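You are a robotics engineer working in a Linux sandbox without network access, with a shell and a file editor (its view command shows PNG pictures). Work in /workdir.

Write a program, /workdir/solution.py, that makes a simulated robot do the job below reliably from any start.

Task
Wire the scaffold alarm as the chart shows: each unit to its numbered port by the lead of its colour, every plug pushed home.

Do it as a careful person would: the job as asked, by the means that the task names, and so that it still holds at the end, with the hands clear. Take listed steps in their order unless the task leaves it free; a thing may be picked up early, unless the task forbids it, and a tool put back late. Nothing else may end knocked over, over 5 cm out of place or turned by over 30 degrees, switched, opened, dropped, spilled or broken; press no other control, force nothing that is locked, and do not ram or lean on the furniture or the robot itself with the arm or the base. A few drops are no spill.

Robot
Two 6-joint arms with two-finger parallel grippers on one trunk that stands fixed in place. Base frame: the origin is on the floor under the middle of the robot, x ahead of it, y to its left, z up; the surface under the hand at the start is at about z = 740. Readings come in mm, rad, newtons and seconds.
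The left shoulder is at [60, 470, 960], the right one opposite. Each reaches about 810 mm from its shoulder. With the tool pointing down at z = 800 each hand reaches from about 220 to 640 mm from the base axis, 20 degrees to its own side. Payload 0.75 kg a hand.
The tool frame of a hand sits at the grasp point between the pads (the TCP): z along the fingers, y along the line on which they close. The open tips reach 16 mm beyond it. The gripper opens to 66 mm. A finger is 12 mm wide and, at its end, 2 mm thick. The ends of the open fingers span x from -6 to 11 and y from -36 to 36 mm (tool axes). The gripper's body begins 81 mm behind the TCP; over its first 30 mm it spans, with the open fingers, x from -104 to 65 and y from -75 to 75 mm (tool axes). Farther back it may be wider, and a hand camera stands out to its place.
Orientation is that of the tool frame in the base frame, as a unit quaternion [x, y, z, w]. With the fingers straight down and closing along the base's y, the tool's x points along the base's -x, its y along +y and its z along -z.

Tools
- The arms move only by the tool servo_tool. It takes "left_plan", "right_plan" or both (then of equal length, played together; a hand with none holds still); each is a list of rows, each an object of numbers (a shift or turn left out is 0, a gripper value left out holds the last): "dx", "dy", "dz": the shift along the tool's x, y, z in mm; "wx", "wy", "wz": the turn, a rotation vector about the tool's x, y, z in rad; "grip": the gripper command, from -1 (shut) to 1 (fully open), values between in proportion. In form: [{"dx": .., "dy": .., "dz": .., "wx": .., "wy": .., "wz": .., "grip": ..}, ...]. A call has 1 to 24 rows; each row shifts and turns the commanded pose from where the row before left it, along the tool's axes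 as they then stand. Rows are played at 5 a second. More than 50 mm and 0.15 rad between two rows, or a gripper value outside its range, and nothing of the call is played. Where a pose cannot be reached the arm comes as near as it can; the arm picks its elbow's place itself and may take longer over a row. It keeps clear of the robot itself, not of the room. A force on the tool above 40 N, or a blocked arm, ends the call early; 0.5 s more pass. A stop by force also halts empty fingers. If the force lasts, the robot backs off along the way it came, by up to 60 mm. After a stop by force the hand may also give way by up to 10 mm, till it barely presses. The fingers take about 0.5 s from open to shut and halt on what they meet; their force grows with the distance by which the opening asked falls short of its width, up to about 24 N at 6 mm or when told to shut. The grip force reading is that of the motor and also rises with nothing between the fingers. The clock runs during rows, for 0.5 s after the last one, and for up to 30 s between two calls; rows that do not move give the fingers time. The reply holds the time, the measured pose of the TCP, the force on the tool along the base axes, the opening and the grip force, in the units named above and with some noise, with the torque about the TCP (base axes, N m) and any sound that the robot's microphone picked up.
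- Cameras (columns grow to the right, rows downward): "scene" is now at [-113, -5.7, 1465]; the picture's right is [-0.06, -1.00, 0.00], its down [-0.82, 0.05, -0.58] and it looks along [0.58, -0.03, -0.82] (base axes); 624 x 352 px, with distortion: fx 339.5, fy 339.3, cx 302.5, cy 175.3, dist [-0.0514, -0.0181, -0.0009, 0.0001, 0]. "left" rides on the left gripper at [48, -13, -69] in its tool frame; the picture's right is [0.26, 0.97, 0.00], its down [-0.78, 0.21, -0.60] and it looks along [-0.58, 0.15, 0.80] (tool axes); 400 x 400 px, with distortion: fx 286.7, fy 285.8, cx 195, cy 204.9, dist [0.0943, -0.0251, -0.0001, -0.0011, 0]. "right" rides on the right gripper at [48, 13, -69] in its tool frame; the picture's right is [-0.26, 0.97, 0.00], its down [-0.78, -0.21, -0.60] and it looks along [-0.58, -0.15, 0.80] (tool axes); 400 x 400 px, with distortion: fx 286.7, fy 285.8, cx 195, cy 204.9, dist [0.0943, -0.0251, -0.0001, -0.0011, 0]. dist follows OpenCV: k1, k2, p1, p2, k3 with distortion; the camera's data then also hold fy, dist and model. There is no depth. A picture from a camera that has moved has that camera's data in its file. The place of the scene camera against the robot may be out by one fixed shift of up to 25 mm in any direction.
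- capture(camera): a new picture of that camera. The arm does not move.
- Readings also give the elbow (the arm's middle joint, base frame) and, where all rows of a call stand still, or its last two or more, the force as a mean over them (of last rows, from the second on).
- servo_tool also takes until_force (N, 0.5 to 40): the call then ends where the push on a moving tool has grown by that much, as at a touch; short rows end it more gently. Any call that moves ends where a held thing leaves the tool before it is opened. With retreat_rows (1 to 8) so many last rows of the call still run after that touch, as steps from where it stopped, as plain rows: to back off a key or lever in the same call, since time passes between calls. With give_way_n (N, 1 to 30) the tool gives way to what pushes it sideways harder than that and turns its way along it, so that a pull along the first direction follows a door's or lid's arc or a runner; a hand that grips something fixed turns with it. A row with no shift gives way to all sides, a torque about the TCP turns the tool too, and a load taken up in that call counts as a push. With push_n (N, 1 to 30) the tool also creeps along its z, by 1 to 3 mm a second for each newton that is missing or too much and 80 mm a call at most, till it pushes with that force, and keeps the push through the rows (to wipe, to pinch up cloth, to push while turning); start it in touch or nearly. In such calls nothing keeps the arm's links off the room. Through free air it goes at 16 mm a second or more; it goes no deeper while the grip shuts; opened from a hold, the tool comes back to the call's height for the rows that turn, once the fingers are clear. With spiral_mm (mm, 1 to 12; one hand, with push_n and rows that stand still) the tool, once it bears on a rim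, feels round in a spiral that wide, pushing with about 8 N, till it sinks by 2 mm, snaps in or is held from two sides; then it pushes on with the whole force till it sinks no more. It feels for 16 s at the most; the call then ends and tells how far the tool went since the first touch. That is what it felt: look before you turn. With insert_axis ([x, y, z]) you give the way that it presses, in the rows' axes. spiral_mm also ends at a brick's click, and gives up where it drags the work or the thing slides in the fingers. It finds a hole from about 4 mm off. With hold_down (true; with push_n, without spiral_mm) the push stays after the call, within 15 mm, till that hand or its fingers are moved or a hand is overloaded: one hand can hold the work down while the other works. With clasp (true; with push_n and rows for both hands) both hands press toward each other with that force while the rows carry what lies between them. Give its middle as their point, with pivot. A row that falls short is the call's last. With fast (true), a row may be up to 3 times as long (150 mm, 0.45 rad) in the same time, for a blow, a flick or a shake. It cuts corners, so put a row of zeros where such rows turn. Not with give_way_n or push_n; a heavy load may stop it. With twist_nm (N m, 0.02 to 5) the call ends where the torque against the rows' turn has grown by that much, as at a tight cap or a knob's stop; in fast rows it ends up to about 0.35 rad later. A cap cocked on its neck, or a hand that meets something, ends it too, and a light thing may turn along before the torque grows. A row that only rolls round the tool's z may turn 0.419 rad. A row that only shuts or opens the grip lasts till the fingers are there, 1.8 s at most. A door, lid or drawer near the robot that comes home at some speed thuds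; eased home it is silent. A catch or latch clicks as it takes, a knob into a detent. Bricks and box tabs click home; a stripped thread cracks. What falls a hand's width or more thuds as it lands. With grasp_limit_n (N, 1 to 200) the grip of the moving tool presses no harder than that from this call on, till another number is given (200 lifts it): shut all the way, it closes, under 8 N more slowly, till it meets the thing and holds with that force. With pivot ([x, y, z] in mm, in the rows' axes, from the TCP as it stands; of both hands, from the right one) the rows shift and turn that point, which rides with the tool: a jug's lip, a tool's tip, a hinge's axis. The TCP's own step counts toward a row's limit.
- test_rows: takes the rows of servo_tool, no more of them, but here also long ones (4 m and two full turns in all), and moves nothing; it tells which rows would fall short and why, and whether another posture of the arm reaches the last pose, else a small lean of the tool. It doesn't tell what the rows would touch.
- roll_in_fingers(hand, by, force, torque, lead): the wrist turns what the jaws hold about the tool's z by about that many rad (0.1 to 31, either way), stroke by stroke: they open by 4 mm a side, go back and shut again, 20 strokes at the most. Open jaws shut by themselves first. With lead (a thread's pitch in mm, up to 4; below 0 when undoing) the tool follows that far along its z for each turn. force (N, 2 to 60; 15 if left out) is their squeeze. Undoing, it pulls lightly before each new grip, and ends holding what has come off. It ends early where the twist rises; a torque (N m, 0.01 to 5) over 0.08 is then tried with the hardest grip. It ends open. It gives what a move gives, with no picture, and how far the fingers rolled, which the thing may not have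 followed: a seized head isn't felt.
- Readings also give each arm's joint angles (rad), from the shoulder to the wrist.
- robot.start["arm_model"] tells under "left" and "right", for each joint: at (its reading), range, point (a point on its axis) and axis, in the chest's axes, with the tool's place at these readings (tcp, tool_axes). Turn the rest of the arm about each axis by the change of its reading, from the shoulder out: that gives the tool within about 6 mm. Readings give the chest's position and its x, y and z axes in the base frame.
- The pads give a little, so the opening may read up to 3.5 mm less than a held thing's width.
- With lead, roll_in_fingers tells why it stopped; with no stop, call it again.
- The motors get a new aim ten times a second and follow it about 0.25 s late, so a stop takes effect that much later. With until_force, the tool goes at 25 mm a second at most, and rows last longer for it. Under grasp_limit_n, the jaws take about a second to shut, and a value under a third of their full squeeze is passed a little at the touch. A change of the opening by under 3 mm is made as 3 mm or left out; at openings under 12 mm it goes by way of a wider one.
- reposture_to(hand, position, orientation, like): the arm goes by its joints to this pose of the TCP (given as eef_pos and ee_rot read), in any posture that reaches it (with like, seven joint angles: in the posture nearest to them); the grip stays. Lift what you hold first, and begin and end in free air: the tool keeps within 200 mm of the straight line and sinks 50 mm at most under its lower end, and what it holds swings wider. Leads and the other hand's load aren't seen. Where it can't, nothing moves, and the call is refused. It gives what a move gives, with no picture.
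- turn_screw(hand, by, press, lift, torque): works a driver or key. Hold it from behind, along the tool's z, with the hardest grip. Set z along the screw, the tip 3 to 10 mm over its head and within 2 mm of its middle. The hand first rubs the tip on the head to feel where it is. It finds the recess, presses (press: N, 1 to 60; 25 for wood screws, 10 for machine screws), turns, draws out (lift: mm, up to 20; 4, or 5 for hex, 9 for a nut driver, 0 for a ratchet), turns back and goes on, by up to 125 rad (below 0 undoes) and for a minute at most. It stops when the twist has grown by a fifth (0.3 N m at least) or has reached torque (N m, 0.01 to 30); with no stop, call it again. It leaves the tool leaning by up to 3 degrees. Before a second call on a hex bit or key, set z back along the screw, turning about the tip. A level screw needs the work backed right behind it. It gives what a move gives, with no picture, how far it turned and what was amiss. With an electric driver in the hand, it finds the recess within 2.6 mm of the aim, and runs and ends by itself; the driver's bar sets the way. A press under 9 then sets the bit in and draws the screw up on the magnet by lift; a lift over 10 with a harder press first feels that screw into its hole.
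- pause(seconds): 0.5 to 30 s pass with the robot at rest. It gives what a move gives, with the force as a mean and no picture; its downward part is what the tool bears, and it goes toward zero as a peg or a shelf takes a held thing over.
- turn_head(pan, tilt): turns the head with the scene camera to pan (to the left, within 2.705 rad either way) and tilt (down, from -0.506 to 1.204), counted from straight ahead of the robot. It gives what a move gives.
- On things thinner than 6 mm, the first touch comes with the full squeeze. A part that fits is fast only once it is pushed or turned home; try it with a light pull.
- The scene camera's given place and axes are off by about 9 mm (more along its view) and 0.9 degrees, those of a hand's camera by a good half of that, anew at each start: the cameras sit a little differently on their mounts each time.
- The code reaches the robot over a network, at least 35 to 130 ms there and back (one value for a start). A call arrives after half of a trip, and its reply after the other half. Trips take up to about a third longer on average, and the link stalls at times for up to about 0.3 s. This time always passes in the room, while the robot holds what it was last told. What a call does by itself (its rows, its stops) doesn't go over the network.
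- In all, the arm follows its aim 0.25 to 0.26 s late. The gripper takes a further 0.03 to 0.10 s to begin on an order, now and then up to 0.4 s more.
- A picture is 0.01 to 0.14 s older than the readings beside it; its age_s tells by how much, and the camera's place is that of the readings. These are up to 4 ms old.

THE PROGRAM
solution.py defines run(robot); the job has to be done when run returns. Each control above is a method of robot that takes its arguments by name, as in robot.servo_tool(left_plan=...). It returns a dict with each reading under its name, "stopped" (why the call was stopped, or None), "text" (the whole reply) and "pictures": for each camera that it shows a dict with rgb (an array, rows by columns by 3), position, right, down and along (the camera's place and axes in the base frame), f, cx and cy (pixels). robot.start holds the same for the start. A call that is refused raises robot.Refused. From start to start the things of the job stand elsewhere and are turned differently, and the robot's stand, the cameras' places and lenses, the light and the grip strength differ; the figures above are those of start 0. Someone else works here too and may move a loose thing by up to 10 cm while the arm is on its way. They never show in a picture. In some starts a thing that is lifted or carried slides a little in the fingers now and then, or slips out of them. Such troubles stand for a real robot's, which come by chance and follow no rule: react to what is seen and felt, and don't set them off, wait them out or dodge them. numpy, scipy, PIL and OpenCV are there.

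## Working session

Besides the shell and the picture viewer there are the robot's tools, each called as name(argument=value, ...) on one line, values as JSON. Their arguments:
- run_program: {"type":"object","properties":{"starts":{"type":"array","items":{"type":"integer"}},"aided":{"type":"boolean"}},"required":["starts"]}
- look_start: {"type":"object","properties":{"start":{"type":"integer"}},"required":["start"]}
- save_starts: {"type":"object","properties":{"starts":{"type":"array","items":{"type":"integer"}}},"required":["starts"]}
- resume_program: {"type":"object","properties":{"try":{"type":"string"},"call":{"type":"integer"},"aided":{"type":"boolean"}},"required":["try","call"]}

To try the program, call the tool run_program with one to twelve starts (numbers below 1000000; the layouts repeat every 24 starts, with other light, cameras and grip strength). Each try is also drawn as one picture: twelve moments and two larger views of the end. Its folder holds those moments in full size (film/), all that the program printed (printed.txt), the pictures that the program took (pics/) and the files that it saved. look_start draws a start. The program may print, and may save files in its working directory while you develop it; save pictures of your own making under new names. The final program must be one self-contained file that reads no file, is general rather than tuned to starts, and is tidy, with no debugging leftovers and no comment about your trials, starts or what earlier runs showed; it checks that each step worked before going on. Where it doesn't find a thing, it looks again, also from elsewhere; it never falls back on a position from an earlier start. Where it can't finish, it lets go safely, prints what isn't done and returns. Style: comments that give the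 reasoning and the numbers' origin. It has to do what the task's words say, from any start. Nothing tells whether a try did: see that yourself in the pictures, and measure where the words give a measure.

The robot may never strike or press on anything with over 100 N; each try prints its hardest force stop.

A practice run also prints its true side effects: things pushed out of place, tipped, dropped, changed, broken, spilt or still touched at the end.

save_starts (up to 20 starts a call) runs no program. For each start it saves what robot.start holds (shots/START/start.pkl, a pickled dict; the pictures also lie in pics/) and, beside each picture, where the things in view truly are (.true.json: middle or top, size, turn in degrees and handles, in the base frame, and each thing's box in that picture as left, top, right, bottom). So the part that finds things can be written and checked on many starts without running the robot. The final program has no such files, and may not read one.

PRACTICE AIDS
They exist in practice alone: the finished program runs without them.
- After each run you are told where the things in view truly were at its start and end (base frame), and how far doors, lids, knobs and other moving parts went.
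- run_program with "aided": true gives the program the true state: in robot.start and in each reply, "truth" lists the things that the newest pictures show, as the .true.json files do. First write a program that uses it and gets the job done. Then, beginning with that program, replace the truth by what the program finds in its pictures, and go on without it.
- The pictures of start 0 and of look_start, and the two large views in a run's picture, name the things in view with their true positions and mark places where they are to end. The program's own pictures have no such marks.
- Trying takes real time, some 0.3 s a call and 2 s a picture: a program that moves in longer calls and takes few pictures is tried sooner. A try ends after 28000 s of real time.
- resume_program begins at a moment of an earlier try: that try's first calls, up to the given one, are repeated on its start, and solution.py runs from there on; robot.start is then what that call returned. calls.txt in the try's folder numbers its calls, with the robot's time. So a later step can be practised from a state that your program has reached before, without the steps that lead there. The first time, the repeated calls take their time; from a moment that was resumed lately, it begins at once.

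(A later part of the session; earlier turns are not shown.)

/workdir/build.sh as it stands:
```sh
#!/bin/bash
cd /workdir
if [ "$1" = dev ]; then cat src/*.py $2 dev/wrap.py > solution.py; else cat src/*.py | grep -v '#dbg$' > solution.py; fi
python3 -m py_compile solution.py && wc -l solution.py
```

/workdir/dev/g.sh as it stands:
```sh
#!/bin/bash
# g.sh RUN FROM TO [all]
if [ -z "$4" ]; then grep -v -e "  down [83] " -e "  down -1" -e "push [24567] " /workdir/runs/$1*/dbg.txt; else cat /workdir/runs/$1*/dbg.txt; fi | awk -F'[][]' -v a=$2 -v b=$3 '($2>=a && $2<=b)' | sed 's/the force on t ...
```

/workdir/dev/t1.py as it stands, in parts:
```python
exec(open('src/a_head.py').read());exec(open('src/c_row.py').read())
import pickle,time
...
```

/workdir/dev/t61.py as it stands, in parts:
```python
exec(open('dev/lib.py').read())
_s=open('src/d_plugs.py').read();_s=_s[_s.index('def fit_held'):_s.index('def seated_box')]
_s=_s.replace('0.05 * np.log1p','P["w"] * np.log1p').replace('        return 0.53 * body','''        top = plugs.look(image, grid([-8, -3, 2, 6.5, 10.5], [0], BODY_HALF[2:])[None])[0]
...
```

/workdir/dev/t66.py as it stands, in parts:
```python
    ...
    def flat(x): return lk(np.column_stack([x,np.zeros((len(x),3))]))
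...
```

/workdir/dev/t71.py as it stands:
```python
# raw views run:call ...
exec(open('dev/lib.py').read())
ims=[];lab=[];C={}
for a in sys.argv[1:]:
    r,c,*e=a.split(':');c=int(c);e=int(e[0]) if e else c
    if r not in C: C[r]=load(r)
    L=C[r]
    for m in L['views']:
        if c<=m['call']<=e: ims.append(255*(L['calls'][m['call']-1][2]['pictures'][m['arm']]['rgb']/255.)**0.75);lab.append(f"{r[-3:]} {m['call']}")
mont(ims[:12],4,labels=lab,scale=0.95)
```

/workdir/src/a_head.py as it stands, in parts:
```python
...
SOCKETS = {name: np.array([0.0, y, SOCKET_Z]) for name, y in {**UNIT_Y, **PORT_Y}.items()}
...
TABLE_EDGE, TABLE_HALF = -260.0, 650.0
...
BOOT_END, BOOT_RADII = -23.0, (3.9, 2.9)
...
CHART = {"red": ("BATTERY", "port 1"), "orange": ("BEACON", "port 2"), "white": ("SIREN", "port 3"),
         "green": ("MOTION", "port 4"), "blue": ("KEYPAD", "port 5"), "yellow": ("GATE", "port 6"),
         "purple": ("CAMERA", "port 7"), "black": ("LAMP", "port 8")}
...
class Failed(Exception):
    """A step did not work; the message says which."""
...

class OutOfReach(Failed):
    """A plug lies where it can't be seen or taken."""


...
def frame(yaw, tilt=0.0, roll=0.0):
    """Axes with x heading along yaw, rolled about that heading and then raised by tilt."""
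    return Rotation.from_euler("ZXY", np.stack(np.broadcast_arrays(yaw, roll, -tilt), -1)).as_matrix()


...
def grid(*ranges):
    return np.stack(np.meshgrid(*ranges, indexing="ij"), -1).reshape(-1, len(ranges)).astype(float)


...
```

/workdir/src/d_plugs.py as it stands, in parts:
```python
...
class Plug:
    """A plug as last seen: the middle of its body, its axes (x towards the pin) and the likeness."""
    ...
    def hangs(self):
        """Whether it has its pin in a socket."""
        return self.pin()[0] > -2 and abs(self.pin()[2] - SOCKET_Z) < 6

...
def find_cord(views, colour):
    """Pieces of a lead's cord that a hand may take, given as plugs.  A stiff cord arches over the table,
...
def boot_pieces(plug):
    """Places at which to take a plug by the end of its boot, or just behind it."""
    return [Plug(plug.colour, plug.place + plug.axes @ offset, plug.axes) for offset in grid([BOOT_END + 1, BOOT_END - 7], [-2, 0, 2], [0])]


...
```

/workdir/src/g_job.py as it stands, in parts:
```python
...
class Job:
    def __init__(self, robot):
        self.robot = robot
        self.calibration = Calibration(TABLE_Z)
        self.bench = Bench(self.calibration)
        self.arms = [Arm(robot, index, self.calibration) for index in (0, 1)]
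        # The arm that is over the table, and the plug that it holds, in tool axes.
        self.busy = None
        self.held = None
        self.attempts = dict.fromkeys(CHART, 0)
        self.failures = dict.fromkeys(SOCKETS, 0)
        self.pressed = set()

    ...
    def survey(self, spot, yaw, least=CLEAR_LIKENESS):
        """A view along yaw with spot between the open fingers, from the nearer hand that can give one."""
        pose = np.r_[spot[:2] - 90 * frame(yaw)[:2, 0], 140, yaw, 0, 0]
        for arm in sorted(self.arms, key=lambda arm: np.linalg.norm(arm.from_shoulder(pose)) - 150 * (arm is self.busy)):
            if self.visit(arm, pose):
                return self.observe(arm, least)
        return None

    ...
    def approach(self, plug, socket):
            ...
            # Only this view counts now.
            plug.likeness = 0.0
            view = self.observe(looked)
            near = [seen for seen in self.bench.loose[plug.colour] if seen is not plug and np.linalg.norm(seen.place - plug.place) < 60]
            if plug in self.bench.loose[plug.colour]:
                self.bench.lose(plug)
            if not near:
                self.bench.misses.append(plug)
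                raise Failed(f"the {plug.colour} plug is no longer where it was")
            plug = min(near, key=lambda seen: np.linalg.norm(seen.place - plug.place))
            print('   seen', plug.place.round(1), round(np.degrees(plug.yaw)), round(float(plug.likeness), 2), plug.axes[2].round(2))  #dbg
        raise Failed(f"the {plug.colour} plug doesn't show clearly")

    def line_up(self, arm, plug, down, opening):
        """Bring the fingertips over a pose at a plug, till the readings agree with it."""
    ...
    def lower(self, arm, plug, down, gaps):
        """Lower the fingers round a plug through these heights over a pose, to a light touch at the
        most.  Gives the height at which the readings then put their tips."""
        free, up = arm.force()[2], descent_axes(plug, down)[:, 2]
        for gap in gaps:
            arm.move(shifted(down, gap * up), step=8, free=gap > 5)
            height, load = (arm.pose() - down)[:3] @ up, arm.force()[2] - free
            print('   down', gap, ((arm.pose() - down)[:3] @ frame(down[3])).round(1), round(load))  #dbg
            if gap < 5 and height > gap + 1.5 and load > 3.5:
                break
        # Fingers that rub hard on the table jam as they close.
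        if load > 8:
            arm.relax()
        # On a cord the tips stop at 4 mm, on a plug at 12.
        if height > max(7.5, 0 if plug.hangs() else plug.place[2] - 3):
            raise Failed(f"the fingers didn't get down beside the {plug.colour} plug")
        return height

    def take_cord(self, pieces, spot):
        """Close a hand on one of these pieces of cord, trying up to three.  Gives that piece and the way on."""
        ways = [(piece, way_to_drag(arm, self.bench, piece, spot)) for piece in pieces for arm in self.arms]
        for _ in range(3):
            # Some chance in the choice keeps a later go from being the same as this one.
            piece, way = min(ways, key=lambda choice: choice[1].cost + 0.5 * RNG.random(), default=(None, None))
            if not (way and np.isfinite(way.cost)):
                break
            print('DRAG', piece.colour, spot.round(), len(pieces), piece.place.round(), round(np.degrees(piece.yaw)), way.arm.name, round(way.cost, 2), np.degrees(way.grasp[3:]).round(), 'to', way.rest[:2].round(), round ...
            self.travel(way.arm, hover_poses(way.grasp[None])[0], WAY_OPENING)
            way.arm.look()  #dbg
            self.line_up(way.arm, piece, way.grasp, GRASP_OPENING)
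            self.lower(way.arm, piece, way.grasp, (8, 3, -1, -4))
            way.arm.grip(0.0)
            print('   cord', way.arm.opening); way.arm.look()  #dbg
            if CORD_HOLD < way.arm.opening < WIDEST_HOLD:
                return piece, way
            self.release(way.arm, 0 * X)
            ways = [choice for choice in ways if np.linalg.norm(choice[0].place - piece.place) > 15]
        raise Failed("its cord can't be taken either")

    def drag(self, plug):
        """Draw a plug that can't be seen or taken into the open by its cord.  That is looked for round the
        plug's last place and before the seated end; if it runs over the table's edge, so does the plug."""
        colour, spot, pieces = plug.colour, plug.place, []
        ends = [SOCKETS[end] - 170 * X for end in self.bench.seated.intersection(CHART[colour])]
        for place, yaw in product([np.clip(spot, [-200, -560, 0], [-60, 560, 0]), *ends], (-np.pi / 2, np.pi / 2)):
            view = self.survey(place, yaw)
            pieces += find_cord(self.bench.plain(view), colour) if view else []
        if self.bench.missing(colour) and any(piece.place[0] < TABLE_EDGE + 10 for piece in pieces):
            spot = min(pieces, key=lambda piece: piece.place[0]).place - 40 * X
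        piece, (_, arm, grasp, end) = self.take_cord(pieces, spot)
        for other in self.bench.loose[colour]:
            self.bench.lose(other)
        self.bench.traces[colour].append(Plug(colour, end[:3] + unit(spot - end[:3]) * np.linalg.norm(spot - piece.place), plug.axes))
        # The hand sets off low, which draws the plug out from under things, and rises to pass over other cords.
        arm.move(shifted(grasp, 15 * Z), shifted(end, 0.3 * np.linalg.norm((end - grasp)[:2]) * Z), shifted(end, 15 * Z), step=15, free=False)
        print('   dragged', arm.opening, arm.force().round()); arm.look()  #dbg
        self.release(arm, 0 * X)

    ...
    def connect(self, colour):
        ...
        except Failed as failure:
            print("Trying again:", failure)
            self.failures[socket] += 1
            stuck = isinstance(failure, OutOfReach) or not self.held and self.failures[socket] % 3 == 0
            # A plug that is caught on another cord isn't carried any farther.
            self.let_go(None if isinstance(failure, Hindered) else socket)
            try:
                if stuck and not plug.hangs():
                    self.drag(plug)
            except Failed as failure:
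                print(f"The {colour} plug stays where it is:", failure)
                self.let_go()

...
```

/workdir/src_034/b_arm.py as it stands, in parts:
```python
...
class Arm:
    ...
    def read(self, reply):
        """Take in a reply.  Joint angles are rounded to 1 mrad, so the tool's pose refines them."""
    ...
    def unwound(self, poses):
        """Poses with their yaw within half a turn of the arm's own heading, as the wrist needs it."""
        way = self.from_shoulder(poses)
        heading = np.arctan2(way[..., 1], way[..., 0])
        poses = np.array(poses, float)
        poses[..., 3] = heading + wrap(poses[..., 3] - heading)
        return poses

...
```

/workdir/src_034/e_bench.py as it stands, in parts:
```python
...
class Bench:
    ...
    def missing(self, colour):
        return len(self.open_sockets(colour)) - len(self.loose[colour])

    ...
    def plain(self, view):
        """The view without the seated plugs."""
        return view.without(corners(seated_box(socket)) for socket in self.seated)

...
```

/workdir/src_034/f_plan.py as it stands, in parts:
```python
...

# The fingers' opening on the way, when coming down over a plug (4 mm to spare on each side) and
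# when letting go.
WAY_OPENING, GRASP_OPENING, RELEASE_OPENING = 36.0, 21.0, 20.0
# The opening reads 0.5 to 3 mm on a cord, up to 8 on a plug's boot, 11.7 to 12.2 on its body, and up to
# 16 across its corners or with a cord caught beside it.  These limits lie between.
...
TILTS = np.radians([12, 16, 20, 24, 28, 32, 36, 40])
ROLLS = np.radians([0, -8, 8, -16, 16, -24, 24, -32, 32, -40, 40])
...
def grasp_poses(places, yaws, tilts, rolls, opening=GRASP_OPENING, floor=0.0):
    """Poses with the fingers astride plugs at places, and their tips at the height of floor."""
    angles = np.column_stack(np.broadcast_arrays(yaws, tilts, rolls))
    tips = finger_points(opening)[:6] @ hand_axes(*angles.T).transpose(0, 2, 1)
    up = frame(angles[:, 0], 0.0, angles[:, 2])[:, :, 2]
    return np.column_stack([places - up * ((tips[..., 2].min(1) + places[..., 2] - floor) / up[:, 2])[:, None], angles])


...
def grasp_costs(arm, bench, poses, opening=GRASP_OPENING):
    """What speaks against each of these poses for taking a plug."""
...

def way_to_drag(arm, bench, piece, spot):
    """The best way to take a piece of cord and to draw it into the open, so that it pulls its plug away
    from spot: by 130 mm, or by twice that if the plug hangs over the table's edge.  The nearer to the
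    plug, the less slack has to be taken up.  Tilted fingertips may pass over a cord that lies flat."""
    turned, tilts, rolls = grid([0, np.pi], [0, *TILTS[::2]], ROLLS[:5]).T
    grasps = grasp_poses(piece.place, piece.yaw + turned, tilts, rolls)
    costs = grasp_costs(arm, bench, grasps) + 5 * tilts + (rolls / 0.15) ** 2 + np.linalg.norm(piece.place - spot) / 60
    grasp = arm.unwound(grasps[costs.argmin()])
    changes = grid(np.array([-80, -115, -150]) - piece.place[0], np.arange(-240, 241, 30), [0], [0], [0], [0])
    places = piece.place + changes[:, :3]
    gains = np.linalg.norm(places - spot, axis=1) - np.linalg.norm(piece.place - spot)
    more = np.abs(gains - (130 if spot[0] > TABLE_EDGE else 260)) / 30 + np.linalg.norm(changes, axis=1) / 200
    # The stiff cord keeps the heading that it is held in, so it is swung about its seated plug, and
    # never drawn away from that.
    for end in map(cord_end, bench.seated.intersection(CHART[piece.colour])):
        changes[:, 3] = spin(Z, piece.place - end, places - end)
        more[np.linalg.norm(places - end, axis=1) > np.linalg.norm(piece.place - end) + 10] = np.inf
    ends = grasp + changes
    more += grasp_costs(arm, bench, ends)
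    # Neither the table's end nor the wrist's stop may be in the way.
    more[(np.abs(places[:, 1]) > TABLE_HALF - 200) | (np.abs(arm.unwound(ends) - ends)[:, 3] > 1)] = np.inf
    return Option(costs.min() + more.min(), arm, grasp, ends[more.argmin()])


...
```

View /workdir/m1.png

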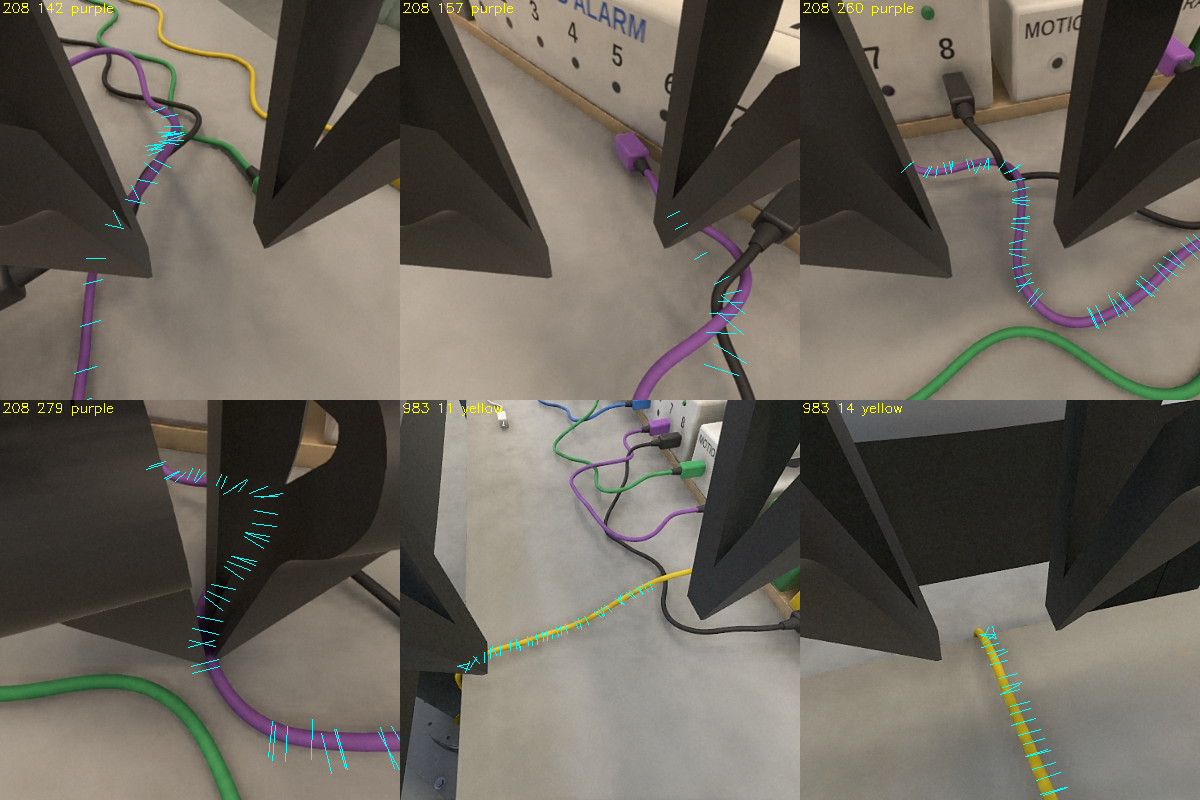

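```bash
cd /workdir && python - <<'E'
p='src/d_plugs.py';s=open(p).read()
s=s.replace('''    """Places at which to take a plug by the end of its boot, or just behind it."""
    return [Plug(plug.colour, plug.place + plug.axes @ offset, plug.axes) for offset in grid([BOOT_END + 1, BOOT_END - 7], [-2, 0, 2], [0])]
''','''    """Places at which to take a plug by the end of its boot, or just behind it.  Even where the body
    touches the board, a finger has room there, if the hand keeps a little to the other side."""
    offsets = grid([BOOT_END + 1, BOOT_END - 7], [-3, 0, 3], [0]) @ frame(plug.yaw, plug.pitch).T
    return [Plug(plug.colour, plug.place + offset, plug.axes) for offset in offsets]
''')
open(p,'w').write(s)

p='src/f_plan.py';s=open(p).read()
s=s.replace('''# The fingers' opening on the way, when coming down over a plug (4 mm to spare on each side) and
# when letting go.
WAY_OPENING, GRASP_OPENING, RELEASE_OPENING = 36.0, 21.0, 20.0
''','''# The fingers' opening on the way, when coming down over a plug or a cord (4 or 6 mm to spare on
# each side) and when letting go.
WAY_OPENING, GRASP_OPENING, CORD_OPENING, RELEASE_OPENING = 36.0, 21.0, 16.0, 20.0
''')
a=s.index("def way_to_drag(");b=s.index("    grasp = arm.unwound(grasps[costs.argmin()])")
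s=s[:a]+'''def way_to_drag(arm, bench, piece, spot):
    """The best way to take a piece of cord and to draw it into the open, so that it pulls its plug away
    from spot: by 130 mm, or by twice that if the plug hangs over the table's edge.  The nearer to the
    plug, the less slack has to be taken up."""
    turned, tilts, rolls = grid([0, np.pi], [0, *TILTS[::2]], ROLLS[:9]).T
    grasps = grasp_poses(piece.place, piece.yaw + turned, tilts, rolls, CORD_OPENING, max(piece.place[2] - 9, 0))
    # Tilted or rolled fingertips may close above a cord that lies flat.
    leaning = (5 * tilts + (rolls / 0.15) ** 2) * (piece.place[2] < 5) + (rolls / 0.6) ** 2
    costs = grasp_costs(arm, bench, grasps, CORD_OPENING) + leaning + np.linalg.norm(piece.place - spot) / 30
'''+s[b:]
s=s.replace('''    # The stiff cord keeps the heading that it is held in, so it is swung about its seated plug, and
    # never drawn away from that.
''','''    # The stiff cord keeps the heading that it is held in, so it is swung about its seated plug.  Drawn
    # away from that it would pull it out, and bent towards it it would spring back.
''')
s=s.replace('''        more[np.linalg.norm(places - end, axis=1) > np.linalg.norm(piece.place - end) + 10] = np.inf
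''','''        nearer = np.linalg.norm(piece.place - end) - np.linalg.norm(places - end, axis=1)
        more += np.where(nearer < -10, np.inf, np.maximum(nearer, 0) / 60)
''')
s=s.replace("    more += grasp_costs(arm, bench, ends)\n","    more += grasp_costs(arm, bench, ends, CORD_OPENING)\n")
open(p,'w').write(s)

p='src/g_job.py';s=open(p).read()
s=s.replace("self.line_up(way.arm, piece, way.grasp, GRASP_OPENING)","self.line_up(way.arm, piece, way.grasp, CORD_OPENING)")
a=s.index("    def drag(self, plug):");b=s.index("        piece, (_, arm, grasp, end) = self.take_cord")
s=s[:a]+'''    def drag(self, plug, by_boot):
        """Draw a plug that can't be seen or taken into the open by its cord.  That is looked for round the
        plug's last place and on towards the lead's other end; if it runs over the table's edge, so does the plug."""
        colour, spot = plug.colour, plug.place
        seated = [SOCKETS[end] - 170 * X for end in self.bench.seated.intersection(CHART[colour])]
        places = np.clip([spot, *(seated or [spot - 100 * plug.axes[:, 0]])], [-200, -560, 0], [-60, 560, 0])
        views = [self.survey(place, yaw) for place, yaw in product(places, (-np.pi / 2, 0.0, np.pi / 2))]
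        pieces = find_cord([self.bench.plain(view) for view in views if view], colour)
        if self.bench.missing(colour) and any(piece.place[0] < TABLE_EDGE + 15 for piece in pieces):
            spot = min(pieces, key=lambda piece: piece.place[0]).place - 40 * X
        for seen in self.bench.loose[colour]:
            if np.linalg.norm(seen.place - plug.place) < 60:
                spot, pieces = seen.place, pieces + boot_pieces(seen) * by_boot
'''+s[b:]
s=s.replace("                    self.drag(plug)\n","                    self.drag(plug, by_boot=isinstance(failure, OutOfReach))\n")
s=s.replace('''            raise Failed(f"the fingers didn't get down beside the {plug.colour} plug")''','''            raise Failed(f"the fingers didn't get down beside the {plug.colour} lead")''')
open(p,'w').write(s)
E
sed -n '/def take_cord/,/def pick/p' src/g_job.py; sed -n '/    def connect/,/def mend/p' src/g_job.py | tail -16
```

```text
    def take_cord(self, pieces, spot):
        """Close a hand on one of these pieces of cord, trying up to three.  Gives that piece and the way on."""
        ways = [(piece, way_to_drag(arm, self.bench, piece, spot)) for piece in pieces for arm in self.arms]
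        for _ in range(3):
            # Some chance in the choice keeps a later go from being the same as this one.
            piece, way = min(ways, key=lambda choice: choice[1].cost + 0.5 * RNG.random(), default=(None, None))
            if not (way and np.isfinite(way.cost)):
                break
            print('DRAG', piece.colour, spot.round(), len(pieces), piece.place.round(), round(np.degrees(piece.yaw)), way.arm.name, round(way.cost, 2), np.degrees(way.grasp[3:]).round(), 'to', way.rest[:2].round(), round(np.degrees(way.rest[3])))  #dbg
            self.travel(way.arm, hover_poses(way.grasp[None])[0], WAY_OPENING)
            way.arm.look()  #dbg
            self.line_up(way.arm, piece, way.grasp, CORD_OPENING)
            self.lower(way.arm, piece, way.grasp, (8, 3, -1, -4))
            way.arm.grip(0.0)
            print('   cord', way.arm.opening); way.arm.look()  #dbg
            if CORD_HOLD < way.arm.opening < WIDEST_HOLD:
                return piece, way
            self.release(way.arm, 0 * X)
            ways = [choice for choice in ways if np.linalg.norm(choice[0].place - piece.place) > 15]
        raise Failed("its cord can't be taken either")

    def drag(self, plug, by_boot):
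        """Draw a plug that can't be seen or taken into the open by its cord.  That is looked for round the
        plug's last place and on towards the lead's other end; if it runs over the table's edge, so does the plug."""
        colour, spot = plug.colour, plug.place
        seated = [SOCKETS[end] - 170 * X for end in self.bench.seated.intersection(CHART[colour])]
        places = np.clip([spot, *(seated or [spot - 100 * plug.axes[:, 0]])], [-200, -560, 0], [-60, 560, 0])
        views = [self.survey(place, yaw) for place, yaw in product(places, (-np.pi / 2, 0.0, np.pi / 2))]
        pieces = find_cord([self.bench.plain(view) for view in views if view], colour)
        if self.bench.missing(colour) and any(piece.place[0] < TABLE_EDGE + 15 for piece in pieces):
            spot = min(pieces, key=lambda piece: piece.place[0]).place - 40 * X
        for seen in self.bench.loose[colour]:
            if np.linalg.norm(seen.place - plug.place) < 60:
                spot, pieces = seen.place, pieces + boot_pieces(seen) * by_boot
        piece, (_, arm, grasp, end) = self.take_cord(pieces, spot)
        for other in self.bench.loose[colour]:
            self.bench.lose(other)
        self.bench.traces[colour].append(Plug(colour, end[:3] + unit(spot - end[:3]) * np.linalg.norm(spot - piece.place), plug.axes))
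        # The hand sets off low, which draws the plug out from under things, and rises to pass over other cords.
        arm.move(shifted(grasp, 15 * Z), shifted(end, 0.3 * np.linalg.norm((end - grasp)[:2]) * Z), shifted(end, 15 * Z), step=15, free=False)
        print('   dragged', arm.opening, arm.force().round()); arm.look()  #dbg
        self.release(arm, 0 * X)

    def pick(self, arm, plug, grasp, view, attempt):
                self.bench.tow(colour, option.rest)
                self.put_down(option.arm, option.rest)
        except Failed as failure:
            print("Trying again:", failure)
            self.failures[socket] += 1
            stuck = isinstance(failure, OutOfReach) or not self.held and self.failures[socket] % 3 == 0
            # A plug that is caught on another cord isn't carried any farther.
            self.let_go(None if isinstance(failure, Hindered) else socket)
            try:
                if stuck and not plug.hangs():
                    self.drag(plug, by_boot=isinstance(failure, OutOfReach))
            except Failed as failure:
                print(f"The {colour} plug stays where it is:", failure)
                self.let_go()

    def mend(self, socket, plug, gap):
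```

```bash
cd /workdir && python dev/snap.py 034_start1208 126 "pass" | head -1
```

```text
2214 solution.py
```

resume_program(try="034_start1208", call=126)

```text
start 1208: the program ran to its end; ended at 1335 s after 617 calls; force stops 2, the hardest at 40 N; side effects: none; picture: runs/036_start1208/film.png
truly, at the start (base frame, mm): red lead middle [437.0, 234.0, 743.0]; red plug middle [447.0, 415.0, 746.0], turned -48.0 degrees; red plug middle [426.0, 52.0, 746.0], turned -46.0 degrees; white lead middle [336.0, 204.0, 743.0]; white plug middle [321.0, 386.0, 746.0], turned -40.0 degrees; white plug middle [351.0, 23.0, 746.0], turned -43.0 degrees; orange lead middle [511.0, 292.0, 743.0]; orange plug middle [524.0, 473.0, 746.0], turned -49.0 degrees; orange plug middle [497.0, 110.0, 746.0], turned -50.0 degrees; blue lead middle [385.0, 225.0, 743.0]; blue plug middle [374.0, 406.0, 746.0], turned -41.0 degrees; blue plug middle [395.0, 43.0, 746.0], turned -43.0 degrees; green lead middle [414.0, -306.0, 743.0]; green plug middle [406.0, -124.0, 746.0], turned -42.0 degrees; green plug middle [422.0, -487.0, 746.0], turned -45.0 degrees; purple lead middle [525.0, -171.0, 743.0]
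truly, at the end (base frame, mm): red lead middle [466.0, 250.0, 758.0]; red plug middle [536.0, 385.0, 776.0], turned 90.0 degrees; red plug middle [536.0, 126.0, 776.0], turned 30.0 degrees; white lead middle [466.0, 183.0, 769.0]; white plug middle [536.0, 320.0, 776.0], turned 95.0 degrees; white plug middle [536.0, 54.0, 776.0], turned 78.0 degrees; orange lead middle [457.0, 164.0, 763.0]; orange plug middle [536.0, 255.0, 776.0], turned 91.0 degrees; orange plug middle [536.0, 90.0, 775.0], turned 108.0 degrees; blue lead middle [452.0, 81.0, 762.0]; blue plug middle [536.0, 190.0, 776.0], turned 104.0 degrees; blue plug middle [537.0, -18.0, 776.0], turned 89.0 degrees; green lead middle [452.0, -89.0, 762.0]; green plug middle [537.0, 18.0, 776.0], turned 89.0 degrees; green plug middle [537.0, -190.0, 776.0], turned 91.0 degrees; purple lead middle [458.0, -194.0, 756.0]
[2] Trying again: the purple plug can't be taken where it lies
[16] DRAG purple [-13. -34.   7.] 59 [-20. -55.   8.] 81 right 2.47 [ 81.  20. -16.] to [-151.  -85.] 119
[34] Trying again: the black plug is no longer where it was
[104] Trying again: the purple plug is no longer where it was
[118] DRAG purple [-156.  -69.   14.] 71 [-115.  -99.   13.] 105 right 3.52 [105.  20.   0.] to [-150. -249.] 165
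[187] Trying again: the purple plug sits badly in the fingers
[318] Trying again: the fingers didn't close on the red plug
[617] All sixteen plugs are home.
[617] cpu 107 pics 93
```

```bash
cd /workdir; dev/g.sh 036_start1208 0 260 | grep -v -e "work " -e "above " -e "near " -e landing  | cut -c1-140 | head -90; python dev/t71.py 036_start1208:16:36 036_start1208:100:104 036_start1208:118:140
```

```text
[2]    search purple [-12.8 -35.1   1.6] 0.62 [([-13.0, -32.0], 81, 0.8)]
[2] Trying again: the purple plug can't be taken where it lies
[16] DRAG purple [-13. -34.   7.] 59 [-20. -55.   8.] 81 right 2.47 [ 81.  20. -16.] to [-151.  -85.] 119
[24]    down -4 [ 2.6 -1.3  1.2] 4
[25]    cord 6.2
[27]    dragged 6.2 [1. 3. 3.]
[30] PLUG black LAMP [ -67. -406.    6.] -65 0.75 right cost 0.48 ytr [-65.  28.   0.]
[34] Trying again: the black plug is no longer where it was
[34] PLUG green port 4 [-142. -122.    6.] 94 0.75 right cost 1.02 ytr [94. 28.  0.]
[37]    seen [-142.3 -123.5    6.7] 93 0.74 [0.03 0.   1.  ]
[45]    slid in [1.1 1.9 4.4] [10.  6. -6.]
[47]    down 2 [0.6 1.1 1.7] 10
[50]    width 11.8 F [-1. -1. -2.]
[53]    held 11.8 pin [-1.3  0.1  0.2] pitch 2 0.61 grip [ 2.7 -0.1  3.1]
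[64]    home [27. 24.]
[69]    search black [ -66.7 -405.6   -1.6] 0.62 []
[71]    search black [ -60.  -360.    -1.6] 0.62 []
[73]    search black [ -66.7 -405.6    0. ] 0.62 []
[75]    search black [ -60. -360.    0.] 0.62 [([-127.0, -272.0], -36, 0.74)]
[75] PLUG black LAMP [-127. -272.    6.] -36 0.74 right cost 0.67 ytr [-36.  20.   0.]
[77]    seen [-127.5 -271.8    6.3] -32 0.66 [-0.   -0.01  1.  ]
[86]    width 11.8 F [-7. -7.  8.]
[88]    held 11.8 pin [ 0.8 -0.4 -0.9] pitch -4 0.81 grip [-6.2  0.4  5.9]
[99]    home [ 33. -24.]
[101] PLUG purple port 7 [-156.  -69.   14.] 99 0.75 right cost 0.35 ytr [99. 13.  0.]
[104] Trying again: the purple plug is no longer where it was
[118] DRAG purple [-156.  -69.   14.] 71 [-115.  -99.   13.] 105 right 3.52 [105.  20.   0.] to [-150. -249.] 165
[126]    down -4 [ 1.2  0.1 -3.2] 0
[127]    cord 1.2
[130]    dragged 1.2 [2. 2. 4.]
[133] PLUG green MOTION [-151. -279.    6.] -96 0.97 right cost 0.17 ytr [-96.  24.   0.]
[137]    seen [-151.2 -277.3    6.2] -96 0.74 [-0.  0.  1.]
[144]    down -4 [0.3 0.2 0.2] 13
[146]    width 11.8 F [-4. -2.  0.]
[149]    held 11.8 pin [-0.4  0.  -0.3] pitch 0 0.63 grip [-2.4 -0.   3.5]
[163]    home [24. -6.]
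[168]    search purple [-151.7 -197.7    1.6] 0.62 [([-156.0, -56.0], 99, 0.75)]
[168] PLUG purple port 7 [-156.  -56.    6.] 99 0.75 right cost 0.43 ytr [99. 20.  0.]
[170]    seen [-155.6  -57.3    6.3] 104 0.81 [0. 0. 1.]
[177]    down -4 [ 1.2 -0.7  0.6] 6
[179]    slid in [1.8 1.1 5.1] [10. 10. -4.]
[181]    down 2 [1.3 1.9 2.6] 9
[184]    width 11.8 F [1. 1. 1.]
[187]    held 11.8 pin [-5.5 -0.2 -2.7] pitch -2 0.6 grip [8.2 0.2 5.3]
[187] Trying again: the purple plug sits badly in the fingers
[189]    put down [-94. -89.   7.]
[193]    search purple [-93.8 -88.9   0. ] 0.62 [([-88.0, -83.0], 16, 0.9)]
[193] PLUG purple port 7 [-88. -83.   6.] 16 0.9 right cost 0.58 ytr [16. 24.  0.]
[195]    seen [-88.5 -83.9   6.4] 18 0.83 [-0.01  0.03  1.  ]
[202]    down -4 [ 0.8 -0.1  0.3] 10
[204]    width 11.8 F [-1. -2.  0.]
[206]    held 11.8 pin [-0.5  0.1 -0.2] pitch 0 0.58 grip [-1.2 -0.1  3.4]
[216]    home [24.  6.]
[218] PLUG orange port 2 [-54. 108.   6.] -92 0.84 left cost 0.6 ytr [-92.  24.   8.]
[222]    seen [-53.8 111.3   6.6] -93 0.86 [-0.04  0.    1.  ]
[229]    down -4 [0.4 2.1 0.8] 9
[231]    width 11.8 F [-5.  2.  0.]
[234]    held 11.8 pin [ 0.2 -1.7 -1. ] pitch 1 0.72 grip [-2.8  1.7  5.4]
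[245]    home [24. -6.]
[250]    search orange [-26.9 389.9   1.6] 0.62 [([-59.0, 360.0], 65, 0.94)]
[250] PLUG orange BEACON [-59. 360.   6.] 65 0.94 left cost 0.73 ytr [65. 36. -8.]
[252]    seen [-59.5 360.    6.9] 62 0.85 [-0.04 -0.03  1.  ]
[259]    width 11.8 F [-2.  1. 10.]
```

View /workdir/m1.png

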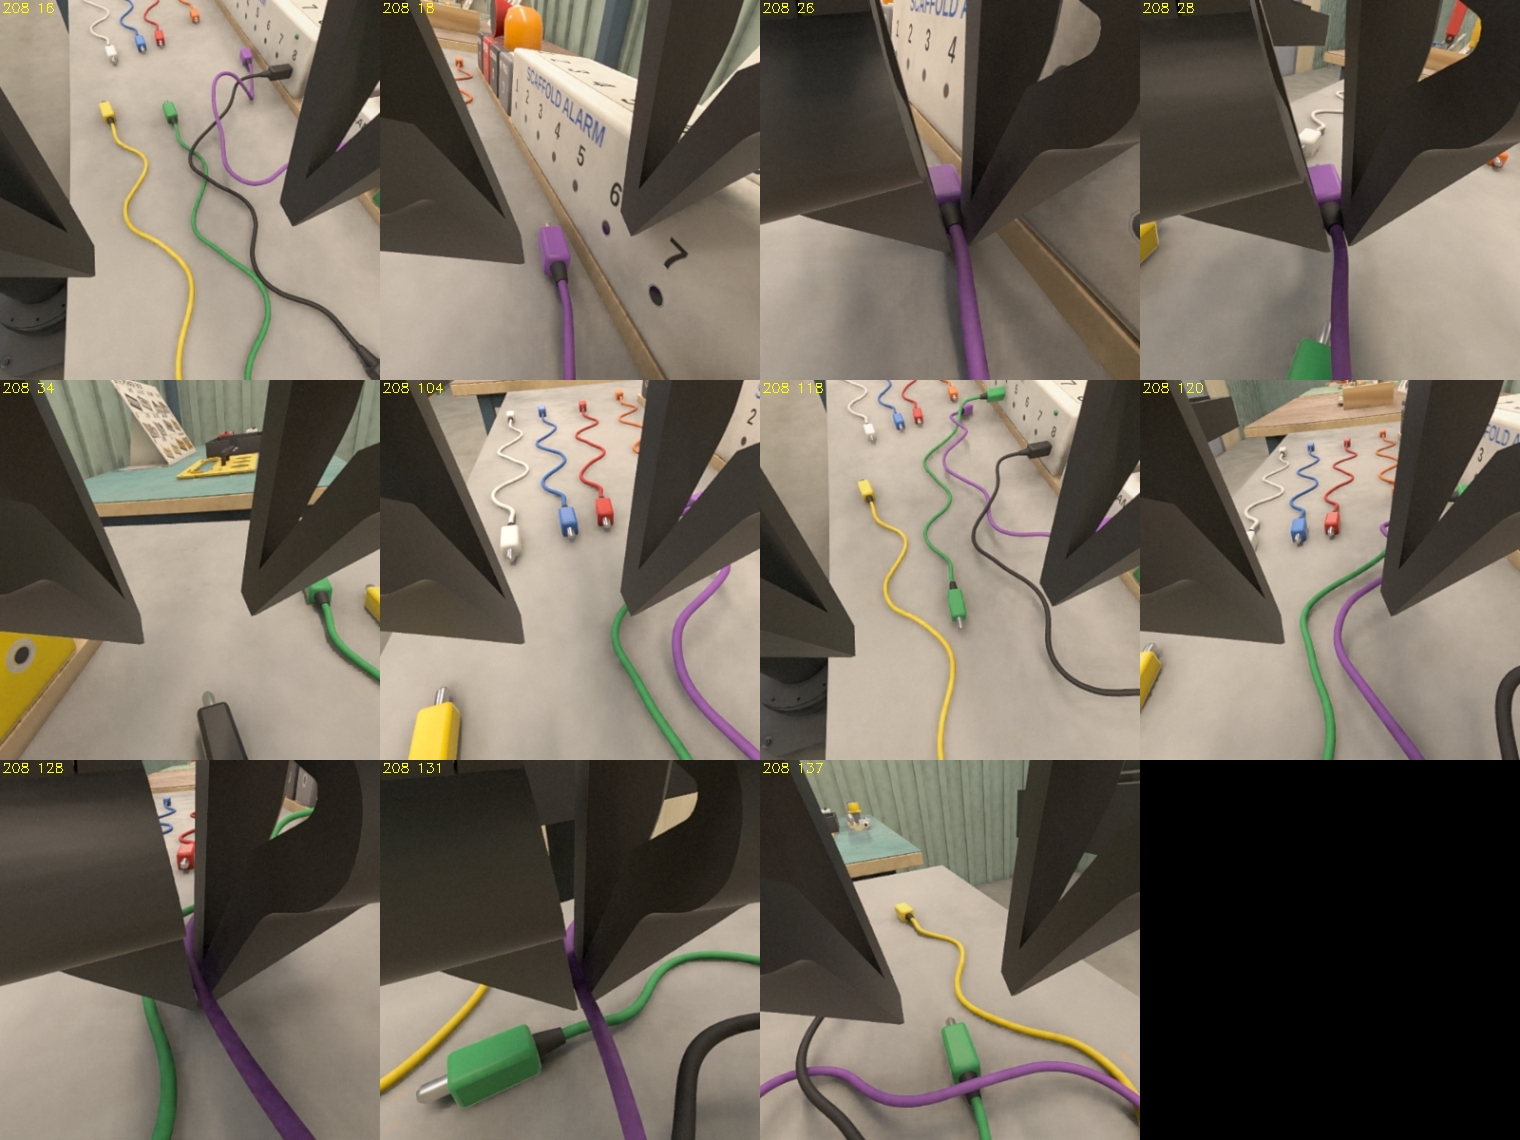

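```bash
cd /workdir && python - <<'E'
p='src/a_head.py';s=open(p).read()
s=s.replace('''class OutOfReach(Failed):''','''class Moved(Failed):
    """A plug isn't where it was seen."""


class OutOfReach(Failed):''')
open(p,'w').write(s)
p='src/g_job.py';s=open(p).read()
s=s.replace('''raise Failed(f"the {plug.colour} plug is no longer where it was")''','''raise Moved(f"the {plug.colour} plug is no longer where it was")''')
s=s.replace('''        self.attempts = dict.fromkeys(CHART, 0)
''','''        self.attempts, self.fumbles = dict.fromkeys(CHART, 0), dict.fromkeys(CHART, 0)
''')
s=s.replace('''            stuck = isinstance(failure, OutOfReach) or not self.held and self.failures[socket] % 3 == 0
''','''            # Three failures to get hold of a plug mean that it lies badly.
            self.fumbles[colour] += not (self.held or isinstance(failure, Moved))
            stuck = isinstance(failure, OutOfReach) or self.fumbles[colour] >= 3
''')
s=s.replace('''                if stuck and not plug.hangs():
''','''                if stuck and not plug.hangs():
                    self.fumbles[colour] = 0
''')
open(p,'w').write(s)
E
./build.sh dev && timeout 500 python dev/mock.py 42 2>&1 | tail -4; rm -rf src_037; cp -r src src_037
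```

```text
2200 solution.py
PLUG blue KEYPAD [-171.  381.    6.] 83 0.9 left cost 0.16 yaw, tilt, roll [83. 24.  0.] rest None
PLUG yellow port 6 [-207.  -45.    7.] 90 0.9 right cost 1.23 yaw, tilt, roll [90. 24. 16.] rest None
PLUG yellow GATE [-210. -414.    7.] -94 0.9 right cost 1.37 yaw, tilt, roll [-108.   36.   -8.] rest None
left set() rows 3277 13.415585279464722
```

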